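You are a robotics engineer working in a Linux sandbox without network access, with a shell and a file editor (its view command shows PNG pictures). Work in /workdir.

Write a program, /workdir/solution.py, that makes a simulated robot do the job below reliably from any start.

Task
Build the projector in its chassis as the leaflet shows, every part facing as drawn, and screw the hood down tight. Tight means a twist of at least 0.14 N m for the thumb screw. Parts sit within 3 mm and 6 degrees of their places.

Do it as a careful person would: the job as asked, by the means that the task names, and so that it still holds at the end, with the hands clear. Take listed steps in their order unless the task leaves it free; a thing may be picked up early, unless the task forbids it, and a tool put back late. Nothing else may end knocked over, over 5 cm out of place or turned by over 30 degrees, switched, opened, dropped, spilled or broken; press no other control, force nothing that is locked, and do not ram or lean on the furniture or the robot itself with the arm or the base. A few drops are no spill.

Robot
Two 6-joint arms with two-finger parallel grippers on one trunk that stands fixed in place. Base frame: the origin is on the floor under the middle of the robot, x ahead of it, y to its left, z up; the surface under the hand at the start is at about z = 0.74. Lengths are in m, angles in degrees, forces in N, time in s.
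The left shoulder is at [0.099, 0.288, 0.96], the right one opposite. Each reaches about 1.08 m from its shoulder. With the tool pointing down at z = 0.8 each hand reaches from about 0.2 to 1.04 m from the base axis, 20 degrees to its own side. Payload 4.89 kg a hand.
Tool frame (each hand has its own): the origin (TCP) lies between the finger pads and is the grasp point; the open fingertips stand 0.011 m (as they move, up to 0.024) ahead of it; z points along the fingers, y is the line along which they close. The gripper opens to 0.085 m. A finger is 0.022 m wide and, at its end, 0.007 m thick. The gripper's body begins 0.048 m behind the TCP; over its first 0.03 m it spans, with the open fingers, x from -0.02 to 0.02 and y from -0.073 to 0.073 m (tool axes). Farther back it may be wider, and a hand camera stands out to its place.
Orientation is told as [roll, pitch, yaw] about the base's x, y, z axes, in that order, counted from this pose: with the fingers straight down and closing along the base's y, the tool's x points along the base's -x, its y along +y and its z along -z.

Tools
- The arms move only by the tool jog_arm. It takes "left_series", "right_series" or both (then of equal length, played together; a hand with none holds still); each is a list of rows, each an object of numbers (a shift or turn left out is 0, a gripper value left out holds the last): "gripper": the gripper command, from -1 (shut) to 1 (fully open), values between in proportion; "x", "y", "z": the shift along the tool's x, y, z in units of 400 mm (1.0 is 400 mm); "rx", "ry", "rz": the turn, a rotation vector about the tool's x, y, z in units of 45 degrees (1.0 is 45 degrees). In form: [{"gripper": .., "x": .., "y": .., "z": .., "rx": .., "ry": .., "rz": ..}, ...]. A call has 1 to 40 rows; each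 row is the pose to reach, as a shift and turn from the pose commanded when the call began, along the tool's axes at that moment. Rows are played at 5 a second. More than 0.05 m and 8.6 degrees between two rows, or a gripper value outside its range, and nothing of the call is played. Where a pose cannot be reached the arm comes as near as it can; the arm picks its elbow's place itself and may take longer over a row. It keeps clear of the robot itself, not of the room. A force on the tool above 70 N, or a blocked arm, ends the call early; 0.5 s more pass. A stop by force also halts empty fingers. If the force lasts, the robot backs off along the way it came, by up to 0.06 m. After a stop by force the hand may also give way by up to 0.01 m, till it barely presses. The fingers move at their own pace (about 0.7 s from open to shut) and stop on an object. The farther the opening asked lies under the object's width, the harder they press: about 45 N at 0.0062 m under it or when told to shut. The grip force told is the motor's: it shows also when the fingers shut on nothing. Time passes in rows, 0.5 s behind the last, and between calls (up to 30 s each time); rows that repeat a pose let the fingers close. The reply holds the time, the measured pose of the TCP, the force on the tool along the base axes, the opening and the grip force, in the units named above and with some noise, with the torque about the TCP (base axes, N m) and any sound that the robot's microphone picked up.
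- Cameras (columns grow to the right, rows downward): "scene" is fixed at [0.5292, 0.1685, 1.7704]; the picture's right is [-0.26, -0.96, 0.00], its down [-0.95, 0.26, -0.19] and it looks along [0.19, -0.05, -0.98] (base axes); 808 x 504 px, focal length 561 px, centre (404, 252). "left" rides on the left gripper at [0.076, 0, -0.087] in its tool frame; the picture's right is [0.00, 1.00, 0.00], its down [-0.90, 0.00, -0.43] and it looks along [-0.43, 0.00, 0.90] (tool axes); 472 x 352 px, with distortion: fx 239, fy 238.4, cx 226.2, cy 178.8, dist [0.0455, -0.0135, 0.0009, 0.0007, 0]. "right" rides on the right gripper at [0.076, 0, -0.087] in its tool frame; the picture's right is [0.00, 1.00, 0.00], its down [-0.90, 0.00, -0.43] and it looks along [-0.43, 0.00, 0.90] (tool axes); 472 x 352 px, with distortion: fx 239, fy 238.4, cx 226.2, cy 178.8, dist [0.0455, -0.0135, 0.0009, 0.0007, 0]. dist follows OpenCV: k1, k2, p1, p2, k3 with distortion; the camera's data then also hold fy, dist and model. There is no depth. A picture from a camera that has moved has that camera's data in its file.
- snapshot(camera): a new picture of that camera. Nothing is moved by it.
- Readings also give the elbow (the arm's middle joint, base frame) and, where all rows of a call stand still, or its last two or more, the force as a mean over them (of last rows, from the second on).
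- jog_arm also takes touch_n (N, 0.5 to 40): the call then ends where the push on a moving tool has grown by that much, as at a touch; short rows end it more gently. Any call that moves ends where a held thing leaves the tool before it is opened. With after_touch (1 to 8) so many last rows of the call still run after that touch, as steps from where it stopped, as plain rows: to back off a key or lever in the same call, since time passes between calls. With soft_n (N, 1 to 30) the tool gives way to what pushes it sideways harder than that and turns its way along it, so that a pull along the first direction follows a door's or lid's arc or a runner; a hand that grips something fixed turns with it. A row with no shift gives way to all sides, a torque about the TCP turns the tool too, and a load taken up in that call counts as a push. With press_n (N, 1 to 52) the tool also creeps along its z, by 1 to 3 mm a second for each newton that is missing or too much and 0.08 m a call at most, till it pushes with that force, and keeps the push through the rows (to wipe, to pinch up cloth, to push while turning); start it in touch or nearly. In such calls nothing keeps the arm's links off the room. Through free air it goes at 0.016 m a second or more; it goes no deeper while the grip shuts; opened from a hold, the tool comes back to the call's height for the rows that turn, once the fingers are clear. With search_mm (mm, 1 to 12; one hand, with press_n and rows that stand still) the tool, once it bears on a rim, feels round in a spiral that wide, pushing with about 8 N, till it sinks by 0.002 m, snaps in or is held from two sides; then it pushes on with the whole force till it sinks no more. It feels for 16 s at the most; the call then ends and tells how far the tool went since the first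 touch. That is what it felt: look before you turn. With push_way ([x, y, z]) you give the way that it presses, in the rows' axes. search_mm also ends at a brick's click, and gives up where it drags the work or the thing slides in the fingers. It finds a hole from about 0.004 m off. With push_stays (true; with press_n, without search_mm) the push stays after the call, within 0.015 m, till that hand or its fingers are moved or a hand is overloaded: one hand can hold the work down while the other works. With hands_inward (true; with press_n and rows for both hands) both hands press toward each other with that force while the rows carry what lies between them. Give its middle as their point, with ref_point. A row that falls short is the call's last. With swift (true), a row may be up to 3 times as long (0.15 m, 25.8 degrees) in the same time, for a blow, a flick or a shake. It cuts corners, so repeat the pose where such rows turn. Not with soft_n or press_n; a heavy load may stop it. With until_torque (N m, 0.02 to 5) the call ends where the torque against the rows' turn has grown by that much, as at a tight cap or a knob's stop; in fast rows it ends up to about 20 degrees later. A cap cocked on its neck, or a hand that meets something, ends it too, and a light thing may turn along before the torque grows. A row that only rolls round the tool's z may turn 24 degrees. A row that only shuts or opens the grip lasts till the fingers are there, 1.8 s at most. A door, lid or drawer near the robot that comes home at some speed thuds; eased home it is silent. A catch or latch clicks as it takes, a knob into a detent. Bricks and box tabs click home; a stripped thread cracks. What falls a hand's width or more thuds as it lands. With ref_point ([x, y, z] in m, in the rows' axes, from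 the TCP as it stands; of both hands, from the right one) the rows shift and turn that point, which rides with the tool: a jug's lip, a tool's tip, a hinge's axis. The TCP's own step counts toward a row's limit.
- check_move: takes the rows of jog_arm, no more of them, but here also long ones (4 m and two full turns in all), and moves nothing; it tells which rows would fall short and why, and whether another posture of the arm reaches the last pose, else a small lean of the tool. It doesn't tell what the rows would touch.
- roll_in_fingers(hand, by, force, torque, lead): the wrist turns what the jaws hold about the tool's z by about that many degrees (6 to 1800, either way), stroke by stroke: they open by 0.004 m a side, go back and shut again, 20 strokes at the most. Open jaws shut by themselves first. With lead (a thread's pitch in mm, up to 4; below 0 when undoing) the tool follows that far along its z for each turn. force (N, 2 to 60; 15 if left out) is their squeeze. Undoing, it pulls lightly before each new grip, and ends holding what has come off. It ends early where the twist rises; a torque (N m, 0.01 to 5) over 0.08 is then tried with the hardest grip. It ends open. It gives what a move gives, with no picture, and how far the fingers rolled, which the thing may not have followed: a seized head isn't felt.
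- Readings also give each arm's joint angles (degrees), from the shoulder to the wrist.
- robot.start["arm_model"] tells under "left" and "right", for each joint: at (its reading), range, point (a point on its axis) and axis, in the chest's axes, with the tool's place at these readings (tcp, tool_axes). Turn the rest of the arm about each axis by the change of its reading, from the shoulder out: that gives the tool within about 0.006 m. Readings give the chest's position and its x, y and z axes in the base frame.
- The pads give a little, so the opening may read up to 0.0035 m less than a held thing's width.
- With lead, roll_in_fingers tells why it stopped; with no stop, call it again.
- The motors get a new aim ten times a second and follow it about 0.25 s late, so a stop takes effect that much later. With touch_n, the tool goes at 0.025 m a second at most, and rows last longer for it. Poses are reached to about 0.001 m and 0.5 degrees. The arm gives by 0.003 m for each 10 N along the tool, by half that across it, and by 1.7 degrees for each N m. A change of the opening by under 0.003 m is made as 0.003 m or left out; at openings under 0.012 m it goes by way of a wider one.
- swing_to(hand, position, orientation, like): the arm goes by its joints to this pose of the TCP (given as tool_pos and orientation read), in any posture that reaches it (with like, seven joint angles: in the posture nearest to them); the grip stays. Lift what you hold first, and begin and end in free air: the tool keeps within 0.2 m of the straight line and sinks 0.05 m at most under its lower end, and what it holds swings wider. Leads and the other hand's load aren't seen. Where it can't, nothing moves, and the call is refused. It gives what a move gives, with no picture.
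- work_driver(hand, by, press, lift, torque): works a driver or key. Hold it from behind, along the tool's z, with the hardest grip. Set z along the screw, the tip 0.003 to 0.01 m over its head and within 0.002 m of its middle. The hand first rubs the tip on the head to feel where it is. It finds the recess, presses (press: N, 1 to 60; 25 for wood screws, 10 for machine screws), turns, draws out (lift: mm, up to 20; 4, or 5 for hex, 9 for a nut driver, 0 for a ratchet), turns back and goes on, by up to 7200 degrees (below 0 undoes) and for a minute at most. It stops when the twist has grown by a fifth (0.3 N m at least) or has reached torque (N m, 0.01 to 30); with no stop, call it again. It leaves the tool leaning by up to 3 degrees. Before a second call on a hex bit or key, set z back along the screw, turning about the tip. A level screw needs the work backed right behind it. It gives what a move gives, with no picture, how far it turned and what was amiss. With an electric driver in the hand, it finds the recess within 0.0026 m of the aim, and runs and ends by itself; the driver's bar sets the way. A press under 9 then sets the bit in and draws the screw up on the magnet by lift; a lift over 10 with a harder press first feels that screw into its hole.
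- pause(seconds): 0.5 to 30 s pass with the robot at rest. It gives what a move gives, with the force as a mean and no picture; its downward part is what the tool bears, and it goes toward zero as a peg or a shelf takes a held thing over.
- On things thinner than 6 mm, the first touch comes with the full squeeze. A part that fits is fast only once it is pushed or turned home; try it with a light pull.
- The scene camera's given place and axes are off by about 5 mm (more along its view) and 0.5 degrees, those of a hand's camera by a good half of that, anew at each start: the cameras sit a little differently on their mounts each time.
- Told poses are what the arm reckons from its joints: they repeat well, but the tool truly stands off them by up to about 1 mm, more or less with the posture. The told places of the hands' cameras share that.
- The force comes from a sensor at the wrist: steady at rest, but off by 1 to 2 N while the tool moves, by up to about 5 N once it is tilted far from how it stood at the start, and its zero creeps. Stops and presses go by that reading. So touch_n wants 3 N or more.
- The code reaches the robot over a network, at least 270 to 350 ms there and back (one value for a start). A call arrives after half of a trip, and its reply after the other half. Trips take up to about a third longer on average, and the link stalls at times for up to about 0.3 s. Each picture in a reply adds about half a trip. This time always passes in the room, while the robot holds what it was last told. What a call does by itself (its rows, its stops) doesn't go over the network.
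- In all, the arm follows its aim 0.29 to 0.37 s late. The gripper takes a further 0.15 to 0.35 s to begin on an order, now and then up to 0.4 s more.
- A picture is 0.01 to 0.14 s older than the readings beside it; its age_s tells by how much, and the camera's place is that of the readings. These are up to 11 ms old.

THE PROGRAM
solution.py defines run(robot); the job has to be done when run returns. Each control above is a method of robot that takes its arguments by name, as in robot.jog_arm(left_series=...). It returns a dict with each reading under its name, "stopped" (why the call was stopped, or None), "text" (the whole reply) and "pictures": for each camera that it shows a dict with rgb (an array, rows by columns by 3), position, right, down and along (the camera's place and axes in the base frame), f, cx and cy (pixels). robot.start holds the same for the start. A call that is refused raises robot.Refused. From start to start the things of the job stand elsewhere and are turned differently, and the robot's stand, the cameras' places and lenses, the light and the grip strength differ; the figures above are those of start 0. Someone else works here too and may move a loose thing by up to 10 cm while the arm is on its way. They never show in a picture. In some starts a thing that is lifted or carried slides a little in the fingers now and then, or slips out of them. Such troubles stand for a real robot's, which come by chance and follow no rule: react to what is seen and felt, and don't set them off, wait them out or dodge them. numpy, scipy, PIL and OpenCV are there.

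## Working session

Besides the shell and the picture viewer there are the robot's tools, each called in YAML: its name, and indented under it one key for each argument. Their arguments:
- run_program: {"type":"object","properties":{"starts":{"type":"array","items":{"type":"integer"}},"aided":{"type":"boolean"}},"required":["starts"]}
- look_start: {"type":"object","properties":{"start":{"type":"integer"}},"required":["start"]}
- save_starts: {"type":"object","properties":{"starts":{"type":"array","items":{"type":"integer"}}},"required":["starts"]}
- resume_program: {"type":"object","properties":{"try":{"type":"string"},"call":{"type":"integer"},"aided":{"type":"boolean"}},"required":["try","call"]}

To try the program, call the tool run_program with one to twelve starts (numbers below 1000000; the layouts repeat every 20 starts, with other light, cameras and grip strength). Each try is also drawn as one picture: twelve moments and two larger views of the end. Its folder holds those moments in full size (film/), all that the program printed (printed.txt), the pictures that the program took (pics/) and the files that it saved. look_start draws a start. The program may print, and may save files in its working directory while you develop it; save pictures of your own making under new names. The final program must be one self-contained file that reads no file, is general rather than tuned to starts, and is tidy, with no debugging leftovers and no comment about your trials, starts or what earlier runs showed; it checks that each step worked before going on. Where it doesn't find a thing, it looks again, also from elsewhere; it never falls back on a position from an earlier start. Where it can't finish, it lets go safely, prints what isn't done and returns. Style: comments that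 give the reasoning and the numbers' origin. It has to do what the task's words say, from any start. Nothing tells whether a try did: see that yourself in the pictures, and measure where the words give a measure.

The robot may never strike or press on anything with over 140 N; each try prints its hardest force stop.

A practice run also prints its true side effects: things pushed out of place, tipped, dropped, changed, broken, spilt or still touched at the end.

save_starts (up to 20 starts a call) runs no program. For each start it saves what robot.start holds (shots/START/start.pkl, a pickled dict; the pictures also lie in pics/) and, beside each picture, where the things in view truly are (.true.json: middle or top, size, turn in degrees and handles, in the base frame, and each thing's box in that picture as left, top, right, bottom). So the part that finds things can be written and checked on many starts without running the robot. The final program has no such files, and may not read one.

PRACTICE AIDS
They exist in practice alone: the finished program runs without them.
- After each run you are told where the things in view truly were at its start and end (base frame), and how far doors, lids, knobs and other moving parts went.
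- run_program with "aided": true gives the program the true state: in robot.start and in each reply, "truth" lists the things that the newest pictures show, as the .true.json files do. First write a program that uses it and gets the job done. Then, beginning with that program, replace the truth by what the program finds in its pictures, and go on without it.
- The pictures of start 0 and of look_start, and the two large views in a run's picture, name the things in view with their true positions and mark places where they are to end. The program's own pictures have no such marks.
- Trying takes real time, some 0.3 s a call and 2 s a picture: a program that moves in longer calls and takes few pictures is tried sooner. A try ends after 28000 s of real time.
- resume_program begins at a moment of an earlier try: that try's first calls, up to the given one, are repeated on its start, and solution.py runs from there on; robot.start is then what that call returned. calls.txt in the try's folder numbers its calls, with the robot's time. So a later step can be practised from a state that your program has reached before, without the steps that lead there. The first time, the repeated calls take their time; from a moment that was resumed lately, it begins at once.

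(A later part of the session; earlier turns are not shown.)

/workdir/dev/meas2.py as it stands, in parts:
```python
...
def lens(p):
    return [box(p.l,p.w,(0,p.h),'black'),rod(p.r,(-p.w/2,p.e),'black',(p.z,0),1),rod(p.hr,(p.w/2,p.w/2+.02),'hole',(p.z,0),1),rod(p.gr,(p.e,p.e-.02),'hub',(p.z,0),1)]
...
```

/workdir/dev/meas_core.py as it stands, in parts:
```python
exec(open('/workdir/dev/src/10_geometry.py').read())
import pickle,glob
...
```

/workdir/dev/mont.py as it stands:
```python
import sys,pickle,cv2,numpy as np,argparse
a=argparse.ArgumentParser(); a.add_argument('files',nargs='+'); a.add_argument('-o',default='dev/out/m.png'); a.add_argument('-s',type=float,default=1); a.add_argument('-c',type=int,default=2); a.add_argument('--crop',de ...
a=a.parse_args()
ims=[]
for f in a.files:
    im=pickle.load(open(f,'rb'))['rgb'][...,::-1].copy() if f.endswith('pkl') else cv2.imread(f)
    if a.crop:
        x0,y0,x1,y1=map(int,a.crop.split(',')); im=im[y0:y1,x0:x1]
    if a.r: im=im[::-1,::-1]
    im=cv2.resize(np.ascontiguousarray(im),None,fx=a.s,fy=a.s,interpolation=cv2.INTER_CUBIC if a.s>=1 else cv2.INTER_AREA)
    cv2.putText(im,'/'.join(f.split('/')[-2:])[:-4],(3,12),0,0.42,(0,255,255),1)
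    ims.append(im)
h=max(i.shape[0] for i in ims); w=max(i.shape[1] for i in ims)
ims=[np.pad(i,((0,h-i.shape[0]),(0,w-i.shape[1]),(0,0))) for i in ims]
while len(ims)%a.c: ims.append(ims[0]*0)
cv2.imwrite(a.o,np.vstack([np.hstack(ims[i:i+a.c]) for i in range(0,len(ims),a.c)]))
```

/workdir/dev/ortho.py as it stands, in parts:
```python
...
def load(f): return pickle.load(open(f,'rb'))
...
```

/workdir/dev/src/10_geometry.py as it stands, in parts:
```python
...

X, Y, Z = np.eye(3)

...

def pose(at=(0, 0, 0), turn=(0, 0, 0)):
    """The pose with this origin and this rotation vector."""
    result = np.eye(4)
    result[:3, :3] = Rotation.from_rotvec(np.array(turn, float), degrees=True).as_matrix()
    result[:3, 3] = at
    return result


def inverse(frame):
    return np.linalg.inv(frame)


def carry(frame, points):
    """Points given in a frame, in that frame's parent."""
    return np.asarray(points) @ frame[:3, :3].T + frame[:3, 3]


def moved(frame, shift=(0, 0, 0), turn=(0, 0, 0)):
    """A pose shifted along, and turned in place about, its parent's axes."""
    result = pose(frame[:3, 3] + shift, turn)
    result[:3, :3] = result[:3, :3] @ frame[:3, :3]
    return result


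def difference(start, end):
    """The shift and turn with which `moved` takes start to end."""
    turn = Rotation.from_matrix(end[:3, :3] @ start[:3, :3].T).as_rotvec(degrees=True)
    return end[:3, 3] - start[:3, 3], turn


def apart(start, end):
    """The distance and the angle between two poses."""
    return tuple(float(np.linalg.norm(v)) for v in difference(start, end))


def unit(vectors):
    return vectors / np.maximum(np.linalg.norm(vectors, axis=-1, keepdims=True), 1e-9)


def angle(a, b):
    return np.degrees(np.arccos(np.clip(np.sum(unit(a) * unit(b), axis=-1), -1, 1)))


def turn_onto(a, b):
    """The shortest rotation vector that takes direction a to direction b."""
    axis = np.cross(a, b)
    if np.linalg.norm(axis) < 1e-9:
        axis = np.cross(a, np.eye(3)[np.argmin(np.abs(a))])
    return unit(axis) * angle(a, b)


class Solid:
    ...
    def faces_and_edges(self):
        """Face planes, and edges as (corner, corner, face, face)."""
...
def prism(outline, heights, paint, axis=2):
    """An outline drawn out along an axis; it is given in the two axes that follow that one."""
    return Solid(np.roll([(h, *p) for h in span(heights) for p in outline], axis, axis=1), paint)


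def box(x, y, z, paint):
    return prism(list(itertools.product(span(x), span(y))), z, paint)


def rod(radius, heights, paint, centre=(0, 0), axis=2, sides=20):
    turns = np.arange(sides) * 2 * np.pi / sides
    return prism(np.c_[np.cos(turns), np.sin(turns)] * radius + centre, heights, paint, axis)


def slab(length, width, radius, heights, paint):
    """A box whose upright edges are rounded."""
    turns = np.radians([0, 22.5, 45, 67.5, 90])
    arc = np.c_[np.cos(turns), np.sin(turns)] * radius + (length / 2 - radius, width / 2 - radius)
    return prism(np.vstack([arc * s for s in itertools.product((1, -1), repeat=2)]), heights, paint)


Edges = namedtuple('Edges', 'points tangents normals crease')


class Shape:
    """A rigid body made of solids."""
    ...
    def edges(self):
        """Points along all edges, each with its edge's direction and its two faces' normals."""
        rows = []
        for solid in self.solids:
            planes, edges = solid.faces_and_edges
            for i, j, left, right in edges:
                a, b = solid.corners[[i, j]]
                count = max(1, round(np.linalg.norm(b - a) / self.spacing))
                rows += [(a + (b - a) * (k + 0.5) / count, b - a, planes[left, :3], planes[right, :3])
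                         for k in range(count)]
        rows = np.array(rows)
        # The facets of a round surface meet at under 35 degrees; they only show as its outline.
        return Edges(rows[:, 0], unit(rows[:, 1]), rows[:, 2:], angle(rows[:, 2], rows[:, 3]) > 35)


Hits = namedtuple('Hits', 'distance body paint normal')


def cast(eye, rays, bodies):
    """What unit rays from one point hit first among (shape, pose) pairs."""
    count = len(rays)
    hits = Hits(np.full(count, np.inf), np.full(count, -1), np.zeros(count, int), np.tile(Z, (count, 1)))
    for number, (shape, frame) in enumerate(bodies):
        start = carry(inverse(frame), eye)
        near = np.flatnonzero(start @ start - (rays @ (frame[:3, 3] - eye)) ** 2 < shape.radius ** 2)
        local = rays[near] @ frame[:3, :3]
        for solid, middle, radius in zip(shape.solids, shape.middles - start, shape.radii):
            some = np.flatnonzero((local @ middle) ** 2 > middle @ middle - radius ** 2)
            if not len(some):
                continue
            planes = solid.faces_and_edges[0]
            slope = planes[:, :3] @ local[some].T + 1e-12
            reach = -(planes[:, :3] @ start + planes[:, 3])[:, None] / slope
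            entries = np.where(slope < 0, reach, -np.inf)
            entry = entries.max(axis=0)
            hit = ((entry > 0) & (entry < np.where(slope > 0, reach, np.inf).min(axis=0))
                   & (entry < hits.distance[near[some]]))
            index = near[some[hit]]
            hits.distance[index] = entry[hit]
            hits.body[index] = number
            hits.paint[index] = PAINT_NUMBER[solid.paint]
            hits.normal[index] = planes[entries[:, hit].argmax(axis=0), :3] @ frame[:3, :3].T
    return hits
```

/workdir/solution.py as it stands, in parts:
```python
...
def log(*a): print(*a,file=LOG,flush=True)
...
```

```bash
cd /workdir; cut -c1-330 runs/008_start19/log.txt | sed 's/(. hood., \[0.745[^)]*), //; s/(.screw., \[0.896[^)]*), //'; cd runs/008_start19; python ../../dev/mont.py screw_pre.pkl screw_grip.pkl screw_over_stand.pkl screw_in_stand.pkl screw_standing.pkl screw_v_pre.pkl screw_over_hole.pkl screw_touch.pkl -c 4 -s 2.4 --crop 156,170,296,310 -o ../../dev/out/m.png
```

```text
grip 17.3 p [0.6551, -0.3743, 0.8183] [0.2, 0.1, -66.7] gap 0.0091 0.0 F [0.3, 0.2, 0.3] T [0.0, 0.03, -0.01] []
       [('screw', [0.64, 0.091, 0.751], -96.0, 90, [0.74, 0.762])]
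over 24.5 p [0.7799, -0.0306, 0.8998] [0.1, 0.2, -90.0] gap 0.0091 0.1 F [0.4, 0.0, -0.3] T [-0.01, 0.04, 0.0] []
       [('screw', [0.64, 0.091, 0.751], -96.0, 90, [0.74, 0.762])]
set 33.4 p [0.7809, -0.0293, 0.8248] [0.1, 0.2, -90.0] gap 0.0091 0.1 F [0.3, 0.4, 0.1] T [-0.05, 0.04, -0.01] []
       [('screw', [0.64, 0.091, 0.751], -96.0, 90, [0.74, 0.762])]
open 35.0 p [0.7809, -0.0293, 0.8249] [0.1, 0.2, -90.0] gap 0.0304 0.1 F [0.3, 0.4, 0.1] T [-0.05, 0.03, -0.01] []
       [('screw', [0.64, 0.091, 0.751], -96.0, 90, [0.74, 0.762])]
down 74.1 p [0.6429, 0.1149, 0.7667] [-0.3, 45.0, 83.9] gap 0.0336 0.0 F [-0.9, -1.3, 2.1] T [0.41, -0.16, 0.11] []
       [('screw', [0.64, 0.091, 0.751], -96.0, 90, [0.74, 0.762])]
grip 76.4 p [0.6428, 0.1149, 0.7667] [0.5, 45.2, 84.5] gap 0.022 22.7 F [-0.7, -0.6, 1.5] T [0.26, -0.12, 0.1] []
       [('screw', [0.641, 0.091, 0.751], -6.0, 90, [0.739, 0.763])]
lift 79.4 p [0.6425, 0.1147, 0.8872] [0.2, 45.1, 83.9] gap 0.022 22.6 F [-1.3, -0.7, -0.1] T [0.16, -0.18, 0.15] []
       [('screw', [0.64, 0.091, 0.871], -8.0, 90, [0.859, 0.883])]
turn 86.0 p [0.6353, -0.092, 0.8638] [0.4, -45.3, -50.1] gap 0.022 22.7 F [-1.1, -0.7, 0.6] T [0.23, -0.06, 0.12] []
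       [('screw', [0.646, -0.105, 0.841], 135.0, 1, [0.827, 0.855])]
stand 108.4 p [0.633, -0.0911, 0.7812] [0.1, -45.7, -50.3] gap 0.0217 22.0 F [1.2, 2.7, 7.9] T [0.27, -0.13, 0.15] ['the left tool went since the first touch: [-0.0014, 0.0017, -0.0014]']
       [('screw', [0.644, -0.105, 0.76], 140.0, 1, [0.746, 0.775])]
open 111.0 p [0.633, -0.091, 0.7811] [0.1, -45.8, -50.2] gap 0.0336 0.2 F [-0.8, -0.6, 1.3] T [0.24, -0.02, 0.09] []
       [('screw', [0.644, -0.105, 0.76], 141.0, 0, [0.746, 0.774])]
down 119.7 p [0.6444, -0.1051, 0.7881] [0.2, -0.2, 0.1] gap 0.0336 0.0 F [0.1, -1.0, 1.0] T [0.15, 0.03, 0.02] []
       [('screw', [0.644, -0.105, 0.76], 141.0, 0, [0.746, 0.774])]
grip 122.6 p [0.6446, -0.105, 0.7882] [-0.2, 0.1, 0.1] gap 0.022 22.9 F [-0.4, -0.7, 0.1] T [0.1, -0.04, 0.02] []
       [('screw', [0.644, -0.106, 0.76], 141.0, 2, [0.746, 0.775])]
over 130.1 p [0.7281, 0.0549, 0.8452] [-0.2, 0.1, 0.1] gap 0.022 22.5 F [-0.1, -0.1, -0.7] T [0.02, -0.01, 0.0] []
       [('screw', [0.728, 0.054, 0.817], 141.0, 2, [0.803, 0.832])]
touch 134.4 p [0.7285, 0.0555, 0.8344] [-0.4, 0.1, 0.1] gap 0.022 22.4 F [0.3, 0.1, 0.5] T [-0.01, 0.06, 0.02] ["stopped in row 15 (left hand): the force on the tool changed by as much as was asked; the commanded pose now lies on the row's line, as far along as the tool got"]
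       [('screw', [0.728, 0.054, 0.807], 141.0, 0, [0.793, 0.821])]
pause 136.3 p [0.7285, 0.0555, 0.8344] [-0.3, 0.1, 0.1] gap 0.0217 22.5 F [0.5, 0.0, -0.2] T [-0.02, 0.06, 0.01] []
       [('screw', [0.728, 0.054, 0.807], 141.0, 0, [0.793, 0.821])]
roll 187.7 p [0.7276, 0.0559, 0.833] [-0.8, 0.1, 0.5] gap 0.0325 0.1 F [0.1, -0.2, -0.2] T [0.04, 0.01, 0.0] ['fingers rolled: 720.0', 'strokes: 6']
       [('screw', [0.728, 0.055, 0.805], 141.0, 0, [0.791, 0.819])]
roll 241.5 p [0.7283, 0.0557, 0.8315] [-1.3, 0.3, 0.0] gap 0.0325 0.1 F [0.3, -1.3, 0.0] T [0.22, 0.02, 0.01] ['fingers rolled: 720.0', 'strokes: 6']
       [('screw', [0.728, 0.054, 0.804], 144.0, 0, [0.79, 0.818])]
roll 302.7 p [0.7271, 0.0566, 0.8316] [-1.7, 0.4, 6.7] gap 0.0325 0.1 F [0.6, -0.9, 0.4] T [0.16, 0.09, 0.0] ['fingers rolled: 710.0', 'strokes: 7', 'stopped: the twist at the wrist rose to the torque asked for']
       [('screw', [0.728, 0.055, 0.802], 144.0, 0, [0.788, 0.816])]
```

View /workdir/dev/out/m.png

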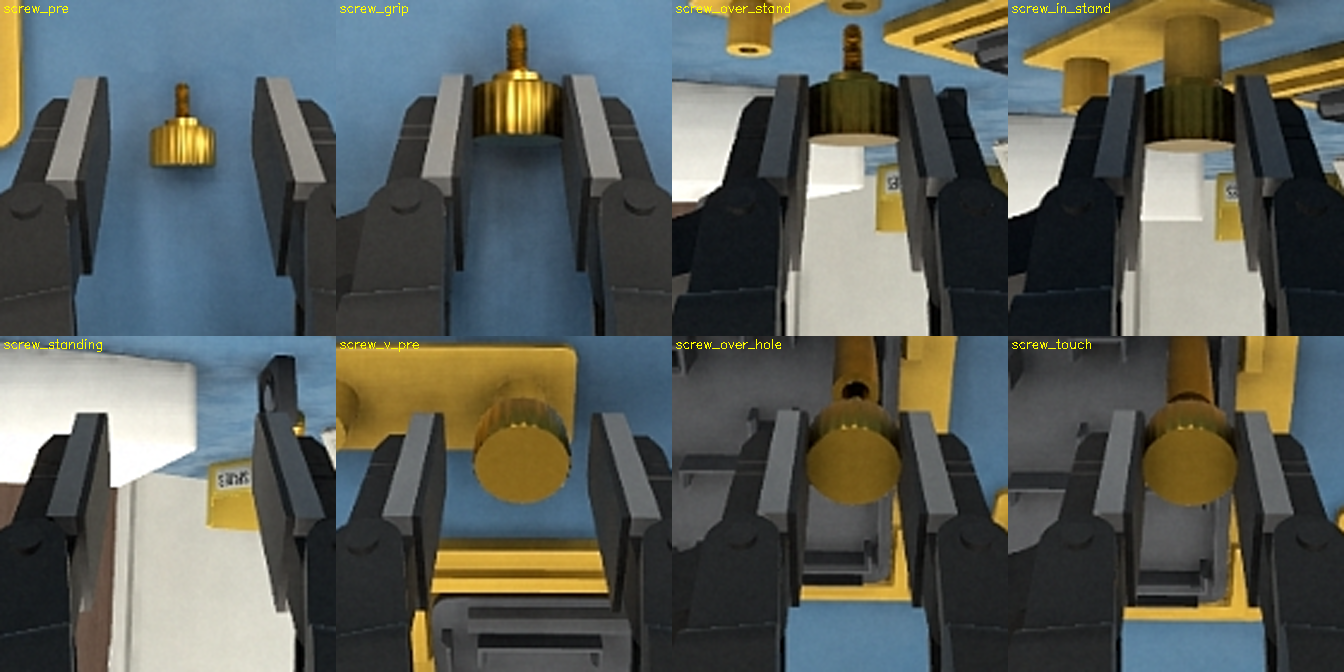

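```bash
cd /workdir
python dev/meas2.py; python dev/mont.py runs/004_start19/fan_r_0_-11.pkl runs/004_start19/fan_r_0_-56.pkl runs/004_start19/funnel_l_0_-100.pkl runs/004_start19/funnel_l_0_-55.pkl runs/004_start19/hood_r_-15_-22.pkl runs/004_start19/hood_r_-15_23.pkl runs/008_start19/hood_side.pkl runs/008_start19/screw_over_stand.pkl runs/003_start3/leaf_all.pkl -r -c 3 -o dev/out/m.png
```

```text
b0=8.03 b1=13.70 w=43.55 h=42.50 pitch=6.00 t=1.96 sq=18.20 lz=22.82 lr=6.20
  pose [600.72 181.36 740.  ] [ 0.    0.   -0.34] medres 0.088 mount [-2.51  1.03 -3.12  0.12 -0.27 -0.07]
l=31.64 w=45.23 h=43.37 a0=-8.94 a1=11.23 aw=9.06 ow=41.89 o0=4.05 o1=40.21 iw=15.28 i0=14.69 i1=30.67
  pose [972.04 255.3  740.  ] [ 0.   -0.    0.06] medres 0.164 mount [-2.51  1.03 -3.12  0.12 -0.27 -0.07]
l=31.18 w=27.37 h=41.07 r=11.69 e=-37.95 z=22.48 hr=11.02 gr=11.27
  pose [785.61 374.07 740.  ] [ 0.   -0.   -0.33] medres 0.154 mount [-2.51  1.03 -3.12  0.12 -0.27 -0.07]
r=10.53 h=5.72 cr=5.93 c=-9.22 sr=1.42 s=-22.05
  pose [641.04 100.36 751.44] [-0.01  0.04  0.16] medres 0.179 mount [-2.51  1.03 -3.12  0.12 -0.27 -0.07]
l=199.73 w=71.65 r=4.06 fl=5.11 gh=17.34 cl=0.86 wall=2.37 arm=5.43 t=4.70 pw=51.72 ph=44.12 bar=5.07 bar2=4.89 bar3=6.40 pt=3.00 c0a=-15.92 c0b=-1.80 c0c=21.50 c0d=36.12 c1a=5.10 c1b=15.18 c1c=29.41 c1d=36.06 c2a=6.15 c2b=14.16 c2c=16.39 c2d=24.94 c3a=-18.12 c3b=-1.92 c3c=5.88 c3d=16.11
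  pose [840.12 215.55 740.  ] [0.   0.   0.07] medres 0.149 mount [-2.51  1.03 -3.12  0.12 -0.27 -0.07]
l=203.12 w=137.29 r=7.09 h=49.40 hl=77.98 hw=13.97 hh=67.04 hr=2.86 n0=54.35 n1=81.41 nh=34.84 v0=-77.75 vp=5.99 vw=2.31 vz0=11.43 vz1=36.54
  pose [ 654.43 -375.27  740.  ] [-0.   -0.    0.24] medres 0.112 mount [ 0.39 -1.8  -3.97 -0.14 -0.06  0.12]
l=80.17 w=32.01 r=4.14 fl=1.54 pr=7.03 h=17.26 px=25.12 hr=3.01
  pose [ 644.29 -130.04  740.  ] [-0.    0.   -0.08] medres 0.109 mount [ 0.39 -1.8  -3.97 -0.14 -0.06  0.12]
l=11.55 w=39.27 h=37.86 r=7.59
  pose [ 807.66 -213.16  740.  ] [ 0.   -0.    0.07] medres 0.255 mount [ 0.39 -1.8  -3.97 -0.14 -0.06  0.12]
```

View /workdir/dev/out/m.png

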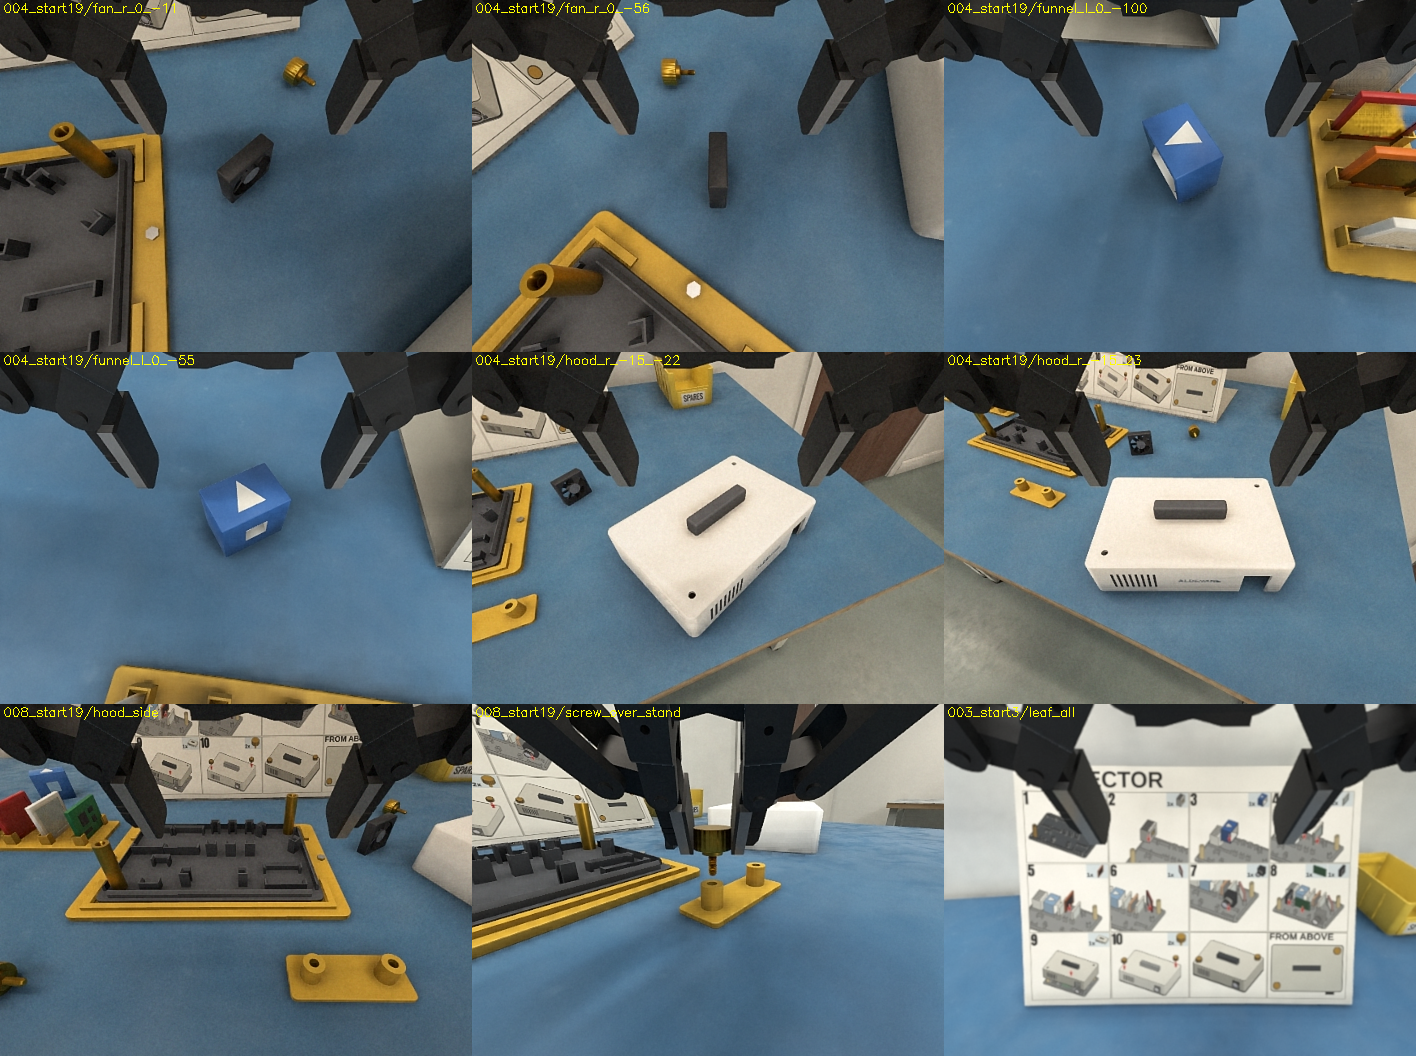

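```bash
cd /workdir; cat > dev/tc.py <<'EOF'
import pickle,glob,numpy as np,cv2
def tc(im):
    p=im.reshape(-1,3).astype(float); l=np.log(p+10)
    m=(l[:,2]-l[:,0]>0.3)&(l[:,1]-l[:,0]>0.15)&(l[:,2]-l[:,1]>0.05)
    return np.median(p[m],0) if m.sum()>500 else np.zeros(3),m.mean()
for f in sorted(glob.glob('runs/004_start19/*.pkl'))[::6]:
    d=pickle.load(open(f,'rb')); c,fr=tc(d['rgb']); print(f[17:-4],c,(c/c[1]).round(2),round(fr,2),d['rgb'].mean().round())
for s in range(20):
    st=pickle.load(open(f'shots/{s}/start.pkl','rb')); o=[]
    for k in('left','right'):
        c,fr=tc(st['pictures'][k]['rgb']); o+=[c,(c/max(c[1],1)).round(2),round(fr,2)]
    print(s,*o,np.round(st['left_tool_pos'],2),np.round(st['right_tool_pos'],2))
print({k:v for k,v in st['pictures']['left'].items() if k!='rgb'})
EOF
python dev/tc.py
```

```text
chas00_l_25_0 [107. 147. 178.] [0.73 1.   1.21] 0.45 112.0
chasA_l_0_-135 [ 96. 134. 164.] [0.72 1.   1.22] 0.48 104.0
chasA_l_0_45 [ 89. 125. 153.] [0.71 1.   1.22] 0.35 90.0
chasB_l_0_0 [ 98. 136. 166.] [0.72 1.   1.22] 0.39 102.0
fan_r_0_-11 [ 69.  93. 111.] [0.74 1.   1.19] 0.55 78.0
fan_r_0_80 [ 78. 105. 124.] [0.74 1.   1.18] 0.64 88.0
hood_r_-15_-112 [ 90. 121. 141.] [0.74 1.   1.17] 0.44 116.0
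hood_r_-15_23 [ 92. 123. 143.] [0.75 1.   1.16] 0.45 119.0
lamp_l_0_115 [ 99. 138. 166.] [0.72 1.   1.2 ] 0.64 112.0
lens_l_0_-34 [100. 140. 170.] [0.71 1.   1.21] 0.78 117.0
rackA_l_0_-150 [ 87. 121. 147.] [0.72 1.   1.21] 0.49 98.0
rackA_l_0_90 [ 86. 121. 147.] [0.71 1.   1.21] 0.56 101.0
rackB_l_0_45 [ 89. 125. 153.] [0.71 1.   1.22] 0.61 102.0
screw_l_0_-6 [ 96. 134. 164.] [0.72 1.   1.22] 0.7 111.0
stand_r_0_-45 [ 85. 115. 135.] [0.74 1.   1.17] 0.57 98.0
0 [ 83. 121. 157.] [0.69 1.   1.3 ] 0.48 [ 83. 118. 152.] [0.7  1.   1.29] 0.47 [0.63 0.45 1.09] [ 0.67 -0.17  1.03]
1 [ 99. 140. 171.] [0.71 1.   1.22] 0.44 [ 67.  96. 122.] [0.7  1.   1.27] 0.4 [0.56 0.29 0.99] [ 0.58 -0.16  1.05]
2 [ 90. 133. 165.] [0.68 1.   1.24] 0.44 [ 85. 125. 154.] [0.68 1.   1.23] 0.36 [0.55 0.29 1.01] [ 0.53 -0.19  0.99]
3 [104. 154. 195.] [0.68 1.   1.27] 0.61 [ 91. 130. 164.] [0.7  1.   1.26] 0.49 [0.64 0.46 1.06] [ 0.56 -0.02  1.01]
4 [ 91. 129. 160.] [0.71 1.   1.24] 0.53 [ 99. 136. 169.] [0.73 1.   1.24] 0.51 [0.6  0.35 1.08] [ 0.56 -0.06  1.05]
5 [ 92. 137. 181.] [0.67 1.   1.32] 0.72 [ 73. 105. 137.] [0.7 1.  1.3] 0.43 [0.66 0.37 1.02] [ 0.54 -0.15  1.05]
6 [ 80. 118. 157.] [0.68 1.   1.33] 0.67 [ 77. 112. 146.] [0.69 1.   1.3 ] 0.47 [0.54 0.31 1.02] [ 0.52 -0.21  1.04]
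7 [ 92. 134. 167.] [0.69 1.   1.25] 0.54 [ 93. 132. 163.] [0.7  1.   1.23] 0.49 [0.66 0.27 1.05] [ 0.57 -0.19  1.08]
8 [ 98. 138. 172.] [0.71 1.   1.25] 0.54 [ 88. 126. 159.] [0.7  1.   1.26] 0.57 [0.65 0.26 1.02] [ 0.68 -0.27  1.03]
9 [ 93. 133. 171.] [0.7  1.   1.29] 0.6 [ 89. 125. 159.] [0.71 1.   1.27] 0.53 [0.69 0.25 1.03] [ 0.69 -0.41  1.  ]
10 [ 91. 127. 154.] [0.72 1.   1.21] 0.43 [ 72.  99. 119.] [0.73 1.   1.2 ] 0.52 [0.53 0.17 1.08] [ 0.64 -0.35  1.04]
11 [ 92. 131. 168.] [0.7  1.   1.28] 0.55 [ 92. 132. 170.] [0.7  1.   1.29] 0.35 [0.64 0.31 1.02] [ 0.6  -0.25  1.01]
12 [ 95. 141. 176.] [0.67 1.   1.25] 0.35 [ 89. 128. 158.] [0.7  1.   1.23] 0.51 [0.58 0.26 1.09] [ 0.69 -0.38  0.99]
13 [106. 152. 191.] [0.7  1.   1.26] 0.54 [ 78. 110. 143.] [0.71 1.   1.3 ] 0.38 [0.63 0.27 1.02] [ 0.64 -0.33  1.08]
14 [ 85. 125. 158.] [0.68 1.   1.26] 0.38 [ 94. 130. 162.] [0.72 1.   1.25] 0.37 [0.58 0.25 1.  ] [ 0.57 -0.23  1.  ]
15 [101. 147. 186.] [0.69 1.   1.27] 0.65 [ 75. 111. 148.] [0.68 1.   1.33] 0.53 [0.61 0.37 0.98] [ 0.55 -0.09  1.06]
16 [ 92. 127. 158.] [0.72 1.   1.24] 0.52 [ 84. 123. 157.] [0.68 1.   1.28] 0.54 [0.53 0.38 1.09] [ 0.55 -0.1   1.09]
17 [ 88. 117. 138.] [0.75 1.   1.18] 0.38 [ 84. 122. 152.] [0.69 1.   1.25] 0.4 [0.54 0.34 1.04] [ 0.55 -0.1   1.04]
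18 [122. 165. 197.] [0.74 1.   1.19] 0.55 [ 97. 130. 151.] [0.75 1.   1.16] 0.53 [0.55 0.45 1.03] [ 0.56 -0.05  1.09]
19 [ 98. 136. 166.] [0.72 1.   1.22] 0.52 [ 78. 106. 125.] [0.74 1.   1.18] 0.32 [0.68 0.4  1.03] [ 0.52 -0.21  1.07]
{'position': array([0.5997, 0.4036, 1.121 ]), 'right': array([-0.0014,  1.    ,  0.0013]), 'down': array([9.038e-01, 8.000e-04, 4.279e-01]), 'along': array([ 0.4279,  0.0018, -0.9038]), 'f': 239.0, 'cx': 226.2, 'cy': 178.8, 'fy': 238.4, 'dist': array([ 0.0455, -0.0135,  0.0009,  0.0007,  0.    ]), 'model': 'radial', 'age_s': 0.043}
```

```bash
cd /workdir/dev/src; python - <<'EOF'
s=open('10_geometry.py').read()
i=s.index('X, Y, Z = np.eye(3)')
open('00_head.py','w').write('''"""Builds the projector of the leaflet in its chassis and screws the hood down.

The program knows what each thing looks like, as a few convex solids with their colours,
but not where it is. It finds the things with the hand cameras: first by colour, then to a
fraction of a millimetre by their edges. Each part is then brought to its seat by one loop:
look where it is, plan a grip that suits both that place and the seat, carry it, and look
again. The same loop serves when a part has been moved, has slipped out of the fingers, or
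has to be put down and taken anew because no single grip will do.

Lengths are in mm and angles in degrees, except in the calls to the robot.
"""
'''+s[:i].rstrip()+'\n')
s=s[i:]
s=s.replace('''        return Edges(rows[:, 0], unit(rows[:, 1]), rows[:, 2:], angle(rows[:, 2], rows[:, 3]) > 35)
''','''        return Edges(rows[:, 0], unit(rows[:, 1]), rows[:, 2:], angle(rows[:, 2], rows[:, 3]) > 35)

    @cached_property
    def skin(self):
        """Points all over the surface, at most two spacings apart."""
        step = 2 * self.spacing
        points = []
        for solid in self.solids:
            axes = [np.linspace(low, high, int(np.ceil((high - low) / step)) + 1)
                    for low, high in zip(solid.corners.min(axis=0), solid.corners.max(axis=0))]
            grid = np.stack(np.meshgrid(*axes), axis=-1).reshape(-1, 3)
            planes = solid.faces_and_edges[0]
            heights = grid @ planes[:, :3].T + planes[:, 3]
            face, height = heights.argmax(axis=1), heights.max(axis=1)
            near = (height > -0.7 * step) & (height < 0.3 * step)
            points.append((grid - height[:, None] * planes[face, :3])[near])
        return np.vstack(points)

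    @cached_property
    def aspects(self):
        """From each of SIGHT_LINES: evenly spread points of what shows, and its area."""
        shuffle = np.random.default_rng(0).permutation
        steps = np.linspace(-self.radius, self.radius, 40)
        grid = np.stack(np.meshgrid(steps, steps, [0]), axis=-1).reshape(-1, 3)
        rows = []
        for line in SIGHT_LINES.data:
            eye = 20 * self.radius * line
            rays = unit(carry(pose(turn=turn_onto(Z, line)), grid) - eye)
            hits = cast(eye, rays, [(self, pose())])
            found = np.flatnonzero(hits.body == 0)
            some = shuffle(found[np.linspace(0, len(found) - 1, ASPECT_POINTS).astype(int)])
            rows.append((eye + rays[some] * hits.distance[some, None], hits.normal[some],
                         hits.paint[some], len(found) * (steps[1] - steps[0]) ** 2))
        return Aspects(*map(np.array, zip(*rows)))
''')
s=s.replace('''Edges = namedtuple('Edges', 'points tangents normals crease')
''','''def all_round(count):
    """Directions spread evenly over the sphere, along a spiral with the golden angle."""
    z = 1 - (2 * np.arange(count) + 1) / count
    turn = np.arange(count) * np.pi * (3 - 5 ** 0.5)
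    return np.c_[np.sqrt(1 - z ** 2) * np.cos(turn), np.sqrt(1 - z ** 2) * np.sin(turn), z]


SIGHT_LINES = cKDTree(all_round(150))
ASPECT_POINTS = 96
Edges = namedtuple('Edges', 'points tangents normals crease')
Aspects = namedtuple('Aspects', 'points normals paints area')
''')
s=s.replace('''    return np.asarray(points) @ frame[:3, :3].T + frame[:3, 3]
''','''    return np.asarray(points) @ frame[:3, :3].T + frame[:3, 3]


def carry_each(frames, points):
    """The same for a stack of frames: one row of points for each."""
    return points @ frames[:, :3, :3].transpose(0, 2, 1) + frames[:, None, :3, 3]
''')
# poses work on stacks too
a=s.index('def pose(');b=s.index('def inverse(')
s=s[:a]+'''def pose(at=(0, 0, 0), turn=(0, 0, 0)):
    """The pose with this origin and this rotation vector, or a stack of such poses."""
    at, turn = np.broadcast_arrays(at, turn)
    result = np.tile(np.eye(4), at.shape[:-1] + (1, 1))
    result[..., :3, :3] = Rotation.from_rotvec(np.array(turn, float), degrees=True).as_matrix()
    result[..., :3, 3] = at
    return result


'''+s[b:]
a=s.index('    result = pose(frame[:3, 3] + shift, turn)');b=s.index('def difference(')
s=s[:a]+'''    result = pose(frame[..., :3, 3] + shift, turn)
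    result[..., :3, :3] = result[..., :3, :3] @ frame[..., :3, :3]
    return result


'''+s[b:]
open('10_geometry.py','w').write(s)
EOF
cat > 20_things.py <<'EOF'
# ---------------------------------------------------------------------------
# What the things look like
# ---------------------------------------------------------------------------

# Colours are those of pictures scaled so that the table has its colour below. Each paint has
# the RGB of faces that look up and of upright ones, which get less light, and for each of them
# the scatter of brightness and of hue (as logarithms). Bare metal mirrors its surroundings.
PAINTS = {
    'unknown': (((100, 100, 100), 1.00, 0.50), ((100, 100, 100), 1.00, 0.50)),
    'table': (((90, 130, 160), 0.20, 0.04), ((90, 130, 160), 0.20, 0.04)),
    'gripper': (((50, 50, 50), 0.40, 0.06), ((40, 40, 40), 0.40, 0.06)),
    'yellow': (((215, 175, 60), 0.20, 0.08), ((140, 110, 40), 0.30, 0.10)),
    'chassis': (((85, 85, 90), 0.25, 0.05), ((45, 45, 48), 0.30, 0.05)),
    'brass': (((210, 165, 50), 0.30, 0.15), ((110, 85, 20), 0.45, 0.20)),
    'steel': (((220, 220, 220), 0.25, 0.05), ((100, 115, 130), 0.40, 0.12)),
    'dark': (((30, 32, 35), 0.45, 0.12), ((30, 32, 35), 0.45, 0.12)),
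    'white': (((225, 225, 220), 0.15, 0.04), ((160, 160, 155), 0.25, 0.05)),
    'print': (((210, 210, 205), 0.25, 0.05), ((160, 160, 155), 0.35, 0.05)),
    'black': (((62, 62, 62), 0.25, 0.05), ((36, 36, 36), 0.30, 0.05)),
    'grey': (((110, 110, 115), 0.25, 0.05), ((75, 75, 80), 0.30, 0.05)),
    'blue': (((60, 100, 175), 0.20, 0.07), ((40, 68, 125), 0.25, 0.07)),
    'orange': (((220, 120, 50), 0.20, 0.10), ((135, 70, 30), 0.30, 0.10)),
    'red': (((200, 60, 60), 0.20, 0.10), ((120, 36, 36), 0.30, 0.10)),
    'green': (((55, 125, 65), 0.20, 0.08), ((33, 75, 39), 0.30, 0.08)),
    'ribbed': (((170, 170, 165), 0.25, 0.10), ((135, 135, 130), 0.30, 0.10)),
    'screen': (((70, 55, 20), 0.45, 0.20), ((70, 55, 20), 0.45, 0.20)),
    'silver': (((170, 170, 160), 0.50, 0.20), ((150, 140, 110), 0.60, 0.35)),
    'led': (((230, 200, 40), 0.20, 0.12), ((200, 175, 35), 0.30, 0.12)),
}
PAINT_NUMBER = {name: number for number, name in enumerate(PAINTS)}
TINTS = [tint for pair in PAINTS.values() for tint in pair]
TINT_COLOURS = np.array([colour for colour, _, _ in TINTS], float)

# All sizes below were measured in close pictures and agree with the gripper's readings.
# Edges are a little rounded, which makes a block look this much smaller than it is.
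ROUNDING = 0.5
FLOOR = 10          # the chassis floor over the table, as it lies in its jig
POSTS = ((85, 52), (-85, -52))

# The seats in the chassis: place, turn, the part's foot and the height of the guides round it.
# The light goes along +x from the lamp to the mirror, and from there along -y through the lens.
SEATS = {
    'lamp': ((-76, 28), 0, (28, 44), 10),
    'funnel': ((-39, 28), 0, (32, 46), 10),
    'first fresnel lens': ((-6, 28), 0, (5, 52), 16),
    'second fresnel lens': ((36, 28), 0, (5, 52), 16),
    'picture panel': ((15, 28), 0, (5, 52), 16),
    'mirror': ((68, 28), 45, (5, 52), 16),
    'lens unit': ((68, -40), 0, (32, 28), 8),
    'board': ((2, -46), 90, (5, 56), 16),
    'fan': ((-56, -34), 0, (12, 40), 10),
}


def block(size, paint):
    return box(*(np.array(size) - ROUNDING), paint)


def guides(frame, foot, height, play, paint):
    """The two U-shaped guides, with chamfered mouths, that hold the ends of a part."""
    wall, arm, chamfer = 2.5, 5.6, (1.2, 2.5)
    x, y = np.array(foot) / 2 + play

    def section(inner, side):
        return np.array([(inner, 0), (inner + wall, 0), (inner + wall, height),
                         (inner + chamfer[0], height), (inner, height - chamfer[1])]) * (side, 1)

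    solids = []
    for end in (1, -1):
        solids.append(prism(section(y, end), 2 * (x + wall), paint, axis=0))
        solids += [prism(section(x, side)[:, ::-1], (end * (y - play - arm), end * (y + wall)), paint, axis=1)
                   for side in (1, -1)]
    return [solid.at(frame) for solid in solids]


def framed(paint, *pane):
    """A plate of 5 x 52 x 44: a pane in a frame of 5 mm bars."""
    return [*pane, *(box(4.7, 51.7, (17 * s, 21.85 * s), paint) for s in (1, -1)),
            *(box(4.7, (21 * s, 25.85 * s), 43.7, paint) for s in (1, -1))]


def turns_about(axis, count):
    return pose(turn=np.outer(np.arange(count) * 360 / count, axis))


HALF_TURNS = pose(turn=[0 * Z, 180 * Z, 180 * X, 180 * Y])
QUARTER_TURNS = pose(turn=Rotation.create_group('O').as_rotvec(degrees=True))
ALL_SIDES = (Z, -Z, X, -X, Y, -Y)

# A way to grip: between the two faces of a box (centre, size) that lie across one axis.
Clamp = namedtuple('Clamp', 'axis size centre cost', defaults=((0, 0, 0), 0))


class Kind:
    """A sort of thing.

    `alike` are the turns that leave it looking the same, `sides` the directions in it that can
    point up while it rests on the table; the first one does when it stands as it should.
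    """

    def __init__(self, solids, alike=HALF_TURNS[:1], sides=(Z,), clamps=(), spacing=1.5):
        self.shape = Shape(solids, spacing)
        self.alike = alike
        self.sides = np.array(sides)
        self.clamps = clamps

    def resting(self, side):
        """Its pose on a table at z = 0 with that side up."""
        return pose(-Z * (self.shape.corners @ side).min(), turn_onto(side, Z))


def block_kind(solids, size, costs, alike=HALF_TURNS[:1]):
    """A part that can lie on any side and be gripped across any axis."""
    return Kind(solids, alike, ALL_SIDES, [Clamp(axis, size, cost=cost) for axis, cost in enumerate(costs)])


JIG = Kind([slab(244, 168, 8, (0, 6), 'yellow'),
            *(box(219, (71 * s, 76.5 * s), (6, 10), 'yellow') for s in (1, -1)),
            *(box((104 * s, 109.5 * s), (39.5 * t, 76.5 * t), (6, 10), 'yellow')
              for s in (1, -1) for t in (1, -1)),
            *(rod(4, (6, 9), 'steel', (115 * s, 0)) for s in (1, -1))],
           HALF_TURNS[:2], spacing=3)
CHASSIS = Kind([slab(204, 138, 7.6, (6, FLOOR), 'chassis'),
                *(box(180, (62.5 * s, 63.7 * s), (FLOOR, 17), 'chassis') for s in (1, -1)),
                *(box((95.4 * s, 96.6 * s), 112, (FLOOR, 17), 'chassis') for s in (1, -1)),
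                *(rod(6.5, (FLOOR, 58), 'brass', post) for post in POSTS),
                *(rod(3.8, (57, 58.02), 'dark', post) for post in POSTS),
                *(guide for place, turn, foot, height in SEATS.values()
                  for guide in guides(pose((*place, FLOOR), turn * Z), foot, height, 0.5, 'chassis'))],
               spacing=2.5)
RACK = Kind([slab(200, 72, 4, (0, 4.7), 'yellow'),
             *(guide for x in range(-80, 81, 40)
               for guide in guides(pose((x, 0, 4.7)), (5, 56 if x == 80 else 52), 12.2, 0.8, 'yellow'))],
            spacing=2.5)
STAND = Kind([slab(80, 32, 4, (0, 3), 'yellow'),
              *(rod(7, (3, 19), 'yellow', (x, 0)) for x in (25, -25)),
              *(rod(3, (18, 19.02), 'dark', (x, 0)) for x in (25, -25))], HALF_TURNS[:2])
LEAFLET = Kind([prism([(-96, 0), (96, 0), (48, 264)], 420, 'print', axis=0)], spacing=6)
BIN = Kind([box(150, 105, (0, 75), 'yellow')], HALF_TURNS[:2], spacing=4)

# The parts have their origin in the middle and their axes as they stand in an unturned seat.
LAMP = block_kind([box((8, 13.7), 43.6, 42, 'steel'), box((-12.5, 8), 42, 39, 'dark'),
                   *(box((-14, 8), (y - 1, y + 1), 42, 'steel') for y in range(-21, 22, 6)),
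                   box((13, 14), 18, (-7.8, 10.2), 'white'), rod(6.2, (13, 14.2), 'led', (0, 1.2), axis=0)],
                  (28, 44, 42), (0.3, 0, 0.3))
FUNNEL = block_kind([block((32, 46, 43), 'blue'),
                     prism([(-9, 9), (-9, -9), (11.2, 0)], (21, 21.5), 'white'),
                     box((15, 15.8), 42, (-18, 18.3), 'white'), box((-15, -15.8), 15, (-7.2, 8.7), 'white')],
                    (32, 46, 43), (0.6, 0, 0.1))
# Plates are best taken by their edges: that spares the pane and shows it to the hand's camera.
PLATE = (5, 52, 44), (0.5, 0, 0.1)
FRESNEL = block_kind(framed('white', box(3, 48, 40, 'ribbed')), *PLATE, HALF_TURNS)
PANEL = block_kind(framed('orange', box(3, 48, 40, 'screen')), *PLATE, HALF_TURNS)
MIRROR = block_kind(framed('red', box((0, 1.5), 48, 40, 'red'), box((-1.5, 0), 48, 40, 'silver')),
                    *PLATE, HALF_TURNS[[0, 2]])
CHIPS = (((-16, -2), (-4, 10.5)), ((5, 15), (4, 10.5)), ((6, 14), (-9, -0.5)), ((-18, -2), (-14, -9.5)))
BOARD = block_kind([box(4.7, 55.7, 39.7, 'green'), *(box((2, 2.6), y, z, 'black') for y, z in CHIPS)],
                   (5, 56, 40), (0.5, 0, 0.1))
LENS = Kind([block((31.8, 28, 41), 'black'), rod(11.7, (-13, -38), 'black', (1.5, 0), axis=1),
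             rod(11, (13, 13.8), 'dark', (1.5, 0), axis=1)],
            sides=(Z, -Z, X, -X, -Y),
            clamps=[Clamp(0, (32, 28, 41)), Clamp(2, (32, 28, 41), cost=0.1),
                    Clamp(1, (22, 52, 22), (0, -12, 1.5), 0.4)])
FAN = block_kind([block((12, 40, 40), 'black'), rod(18, 11.6, 'dark', axis=0), rod(7.5, 12, 'grey', axis=0)],
                 (12, 40, 40), (0.5, 0, 0),
                 np.vstack([turns_about(X, 4) @ half for half in HALF_TURNS[:2]]))
HOOD = Kind([slab(203.3, 137.4, 7.1, 50.8, 'white'), box(78, 14.4, (25, 43.2), 'grey'),
             *(rod(2.9, (25, 25.42), 'dark', post) for post in POSTS),
             box((54.3, 81.5), (-68, -68.72), (-25.4, 11), 'dark'),
             *(box((x - 0.9, x + 1.4), (-68, -68.72), (-12.5, 12.7), 'dark') for x in range(-78, -35, 6))],
            clamps=[Clamp(1, (80, 16, 18), (0, 0, 34.5))], spacing=2.5)
# A screw's origin is the middle of its head. It may lie on its rim, or on its rim and its tip.
SCREW = Kind([rod(10.7, 11.6, 'brass'), rod(5.8, (-9, -5), 'brass'), rod(2.1, (-22, -9), 'brass')],
             turns_about(Z, 24), (X, -Z, unit(np.array([1.8, 0, 1]))), [Clamp(1, (2, 22, 12))], spacing=1)


class Thing:
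    def __init__(self, name, kind, seat=None):
        self.name, self.kind, self.shape = name, kind, kind.shape
        self.seat = seat    # where it is to end, in the chassis
        self.pose = None    # where it is, in the base frame


def part(name, kind):
    place, turn, _, _ = SEATS[name]
    return Thing(name, kind, pose((*place, FLOOR + kind.clamps[0].size[2] / 2), turn * Z))


# ---------------------------------------------------------------------------
# What the robot looks like
# ---------------------------------------------------------------------------

WIDE_OPEN = 85
PAD_WIDTH, PAD_LENGTH = 22, 37.5
CAMERA_AT = np.array([76, 0, -87])


def fingertip(gap):
    """How far the fingertips stand ahead of the TCP; they swing on links of 57.5 mm."""
    return np.sqrt(57.5 ** 2 - (gap / 2 - 5.6) ** 2) - 33


@lru_cache(None)
def gripper(gap, gape=0):
    """The fingers and the rest of the hand, with the room that they take in opening by `gape` a side."""
    inner, outer, tip = gap / 2, gap / 2 + gape, fingertip(gap)
    root = tip - PAD_LENGTH
    knuckle = np.array([(inner + 1, root), (outer + 14, root), (outer + 28, root - 5.5), (outer + 31, root - 10.5),
                        (61, -65), (66, -92), (35, -95), (7, -85)])
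    fingers, body = [], []
    for s in (1, -1):
        fingers += [box(PAD_WIDTH, (s * inner, s * (outer + 7.5)), (root, tip), 'gripper'),
                    box(14, (s * (outer + 7.5), s * (outer + 13.5)), (root, tip - 6), 'gripper')]
        body.append(prism(knuckle * (s, 1), 36, 'gripper', axis=0))
    body += [prism([(21, -48), (-21, -48), (40, -100), (-40, -100)], 30, 'gripper', axis=0),
             rod(38, (-125, -100), 'gripper', sides=12), box((-56, -28), 40, (-120, -82), 'gripper')]
    camera = [box((60, 96), 26, (-116, -80), 'gripper'), box((30, 60), 26, (-125, -100), 'gripper')]
    return Hand(Shape(fingers, 2), Shape(body + camera, 6), Shape(fingers + body))


Hand = namedtuple('Hand', 'fingers body in_view')
Posture = namedtuple('Posture', 'stretch roll possible links')
FULL_STRETCH = 817      # upper arm and forearm, from the arm model
LINK_RADIUS = 58


def posture(side, tools):
    """How the left (side 1) or right (-1) arm stands for a stack of tool poses.

    The lengths are those of the arm model: the wrist lies 242 behind the TCP, 100 from the
    joint before it, and 134 beside the plane of the upper arm and forearm.
    """
    shoulder = np.array([60, 420 * side, 960])
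    along = tools[:, :3, 2]
    wrist = tools[:, :3, 3] - 242 * along - shoulder
    radius = np.maximum(np.hypot(wrist[:, 0], wrist[:, 1]), 135)
    heading = np.arctan2(wrist[:, 1], wrist[:, 0]) + side * np.arcsin(134 / radius)
    across = np.c_[-np.sin(heading), np.cos(heading), 0 * heading]
    link = unit(np.cross(along, across))
    joint = wrist - 100 * link
    forearm = joint + 134 * side * across
    stretch = np.linalg.norm(forearm, axis=1)
    roll = side * np.degrees(np.arctan2(-np.sum(link * tools[:, :3, 1], axis=1),
                                        -np.sum(link * tools[:, :3, 0], axis=1)))
    # The last joint ends at 175 degrees; an arm drawn in too far would meet itself or the trunk.
    possible = ((stretch < FULL_STRETCH - 3) & (np.abs(roll) < 171)
                & (np.hypot(forearm[:, 0], forearm[:, 1]) > 215) & (wrist[:, 0] > 220))
    links = np.stack([wrist + 90 * along, wrist + 45 * along, wrist, joint, (joint + forearm) / 2,
                      *(forearm * share for share in (1, 0.88, 0.76))], axis=1)
    return Posture(stretch, roll, possible, links + shoulder)
EOF
```

```text
(no output)
```

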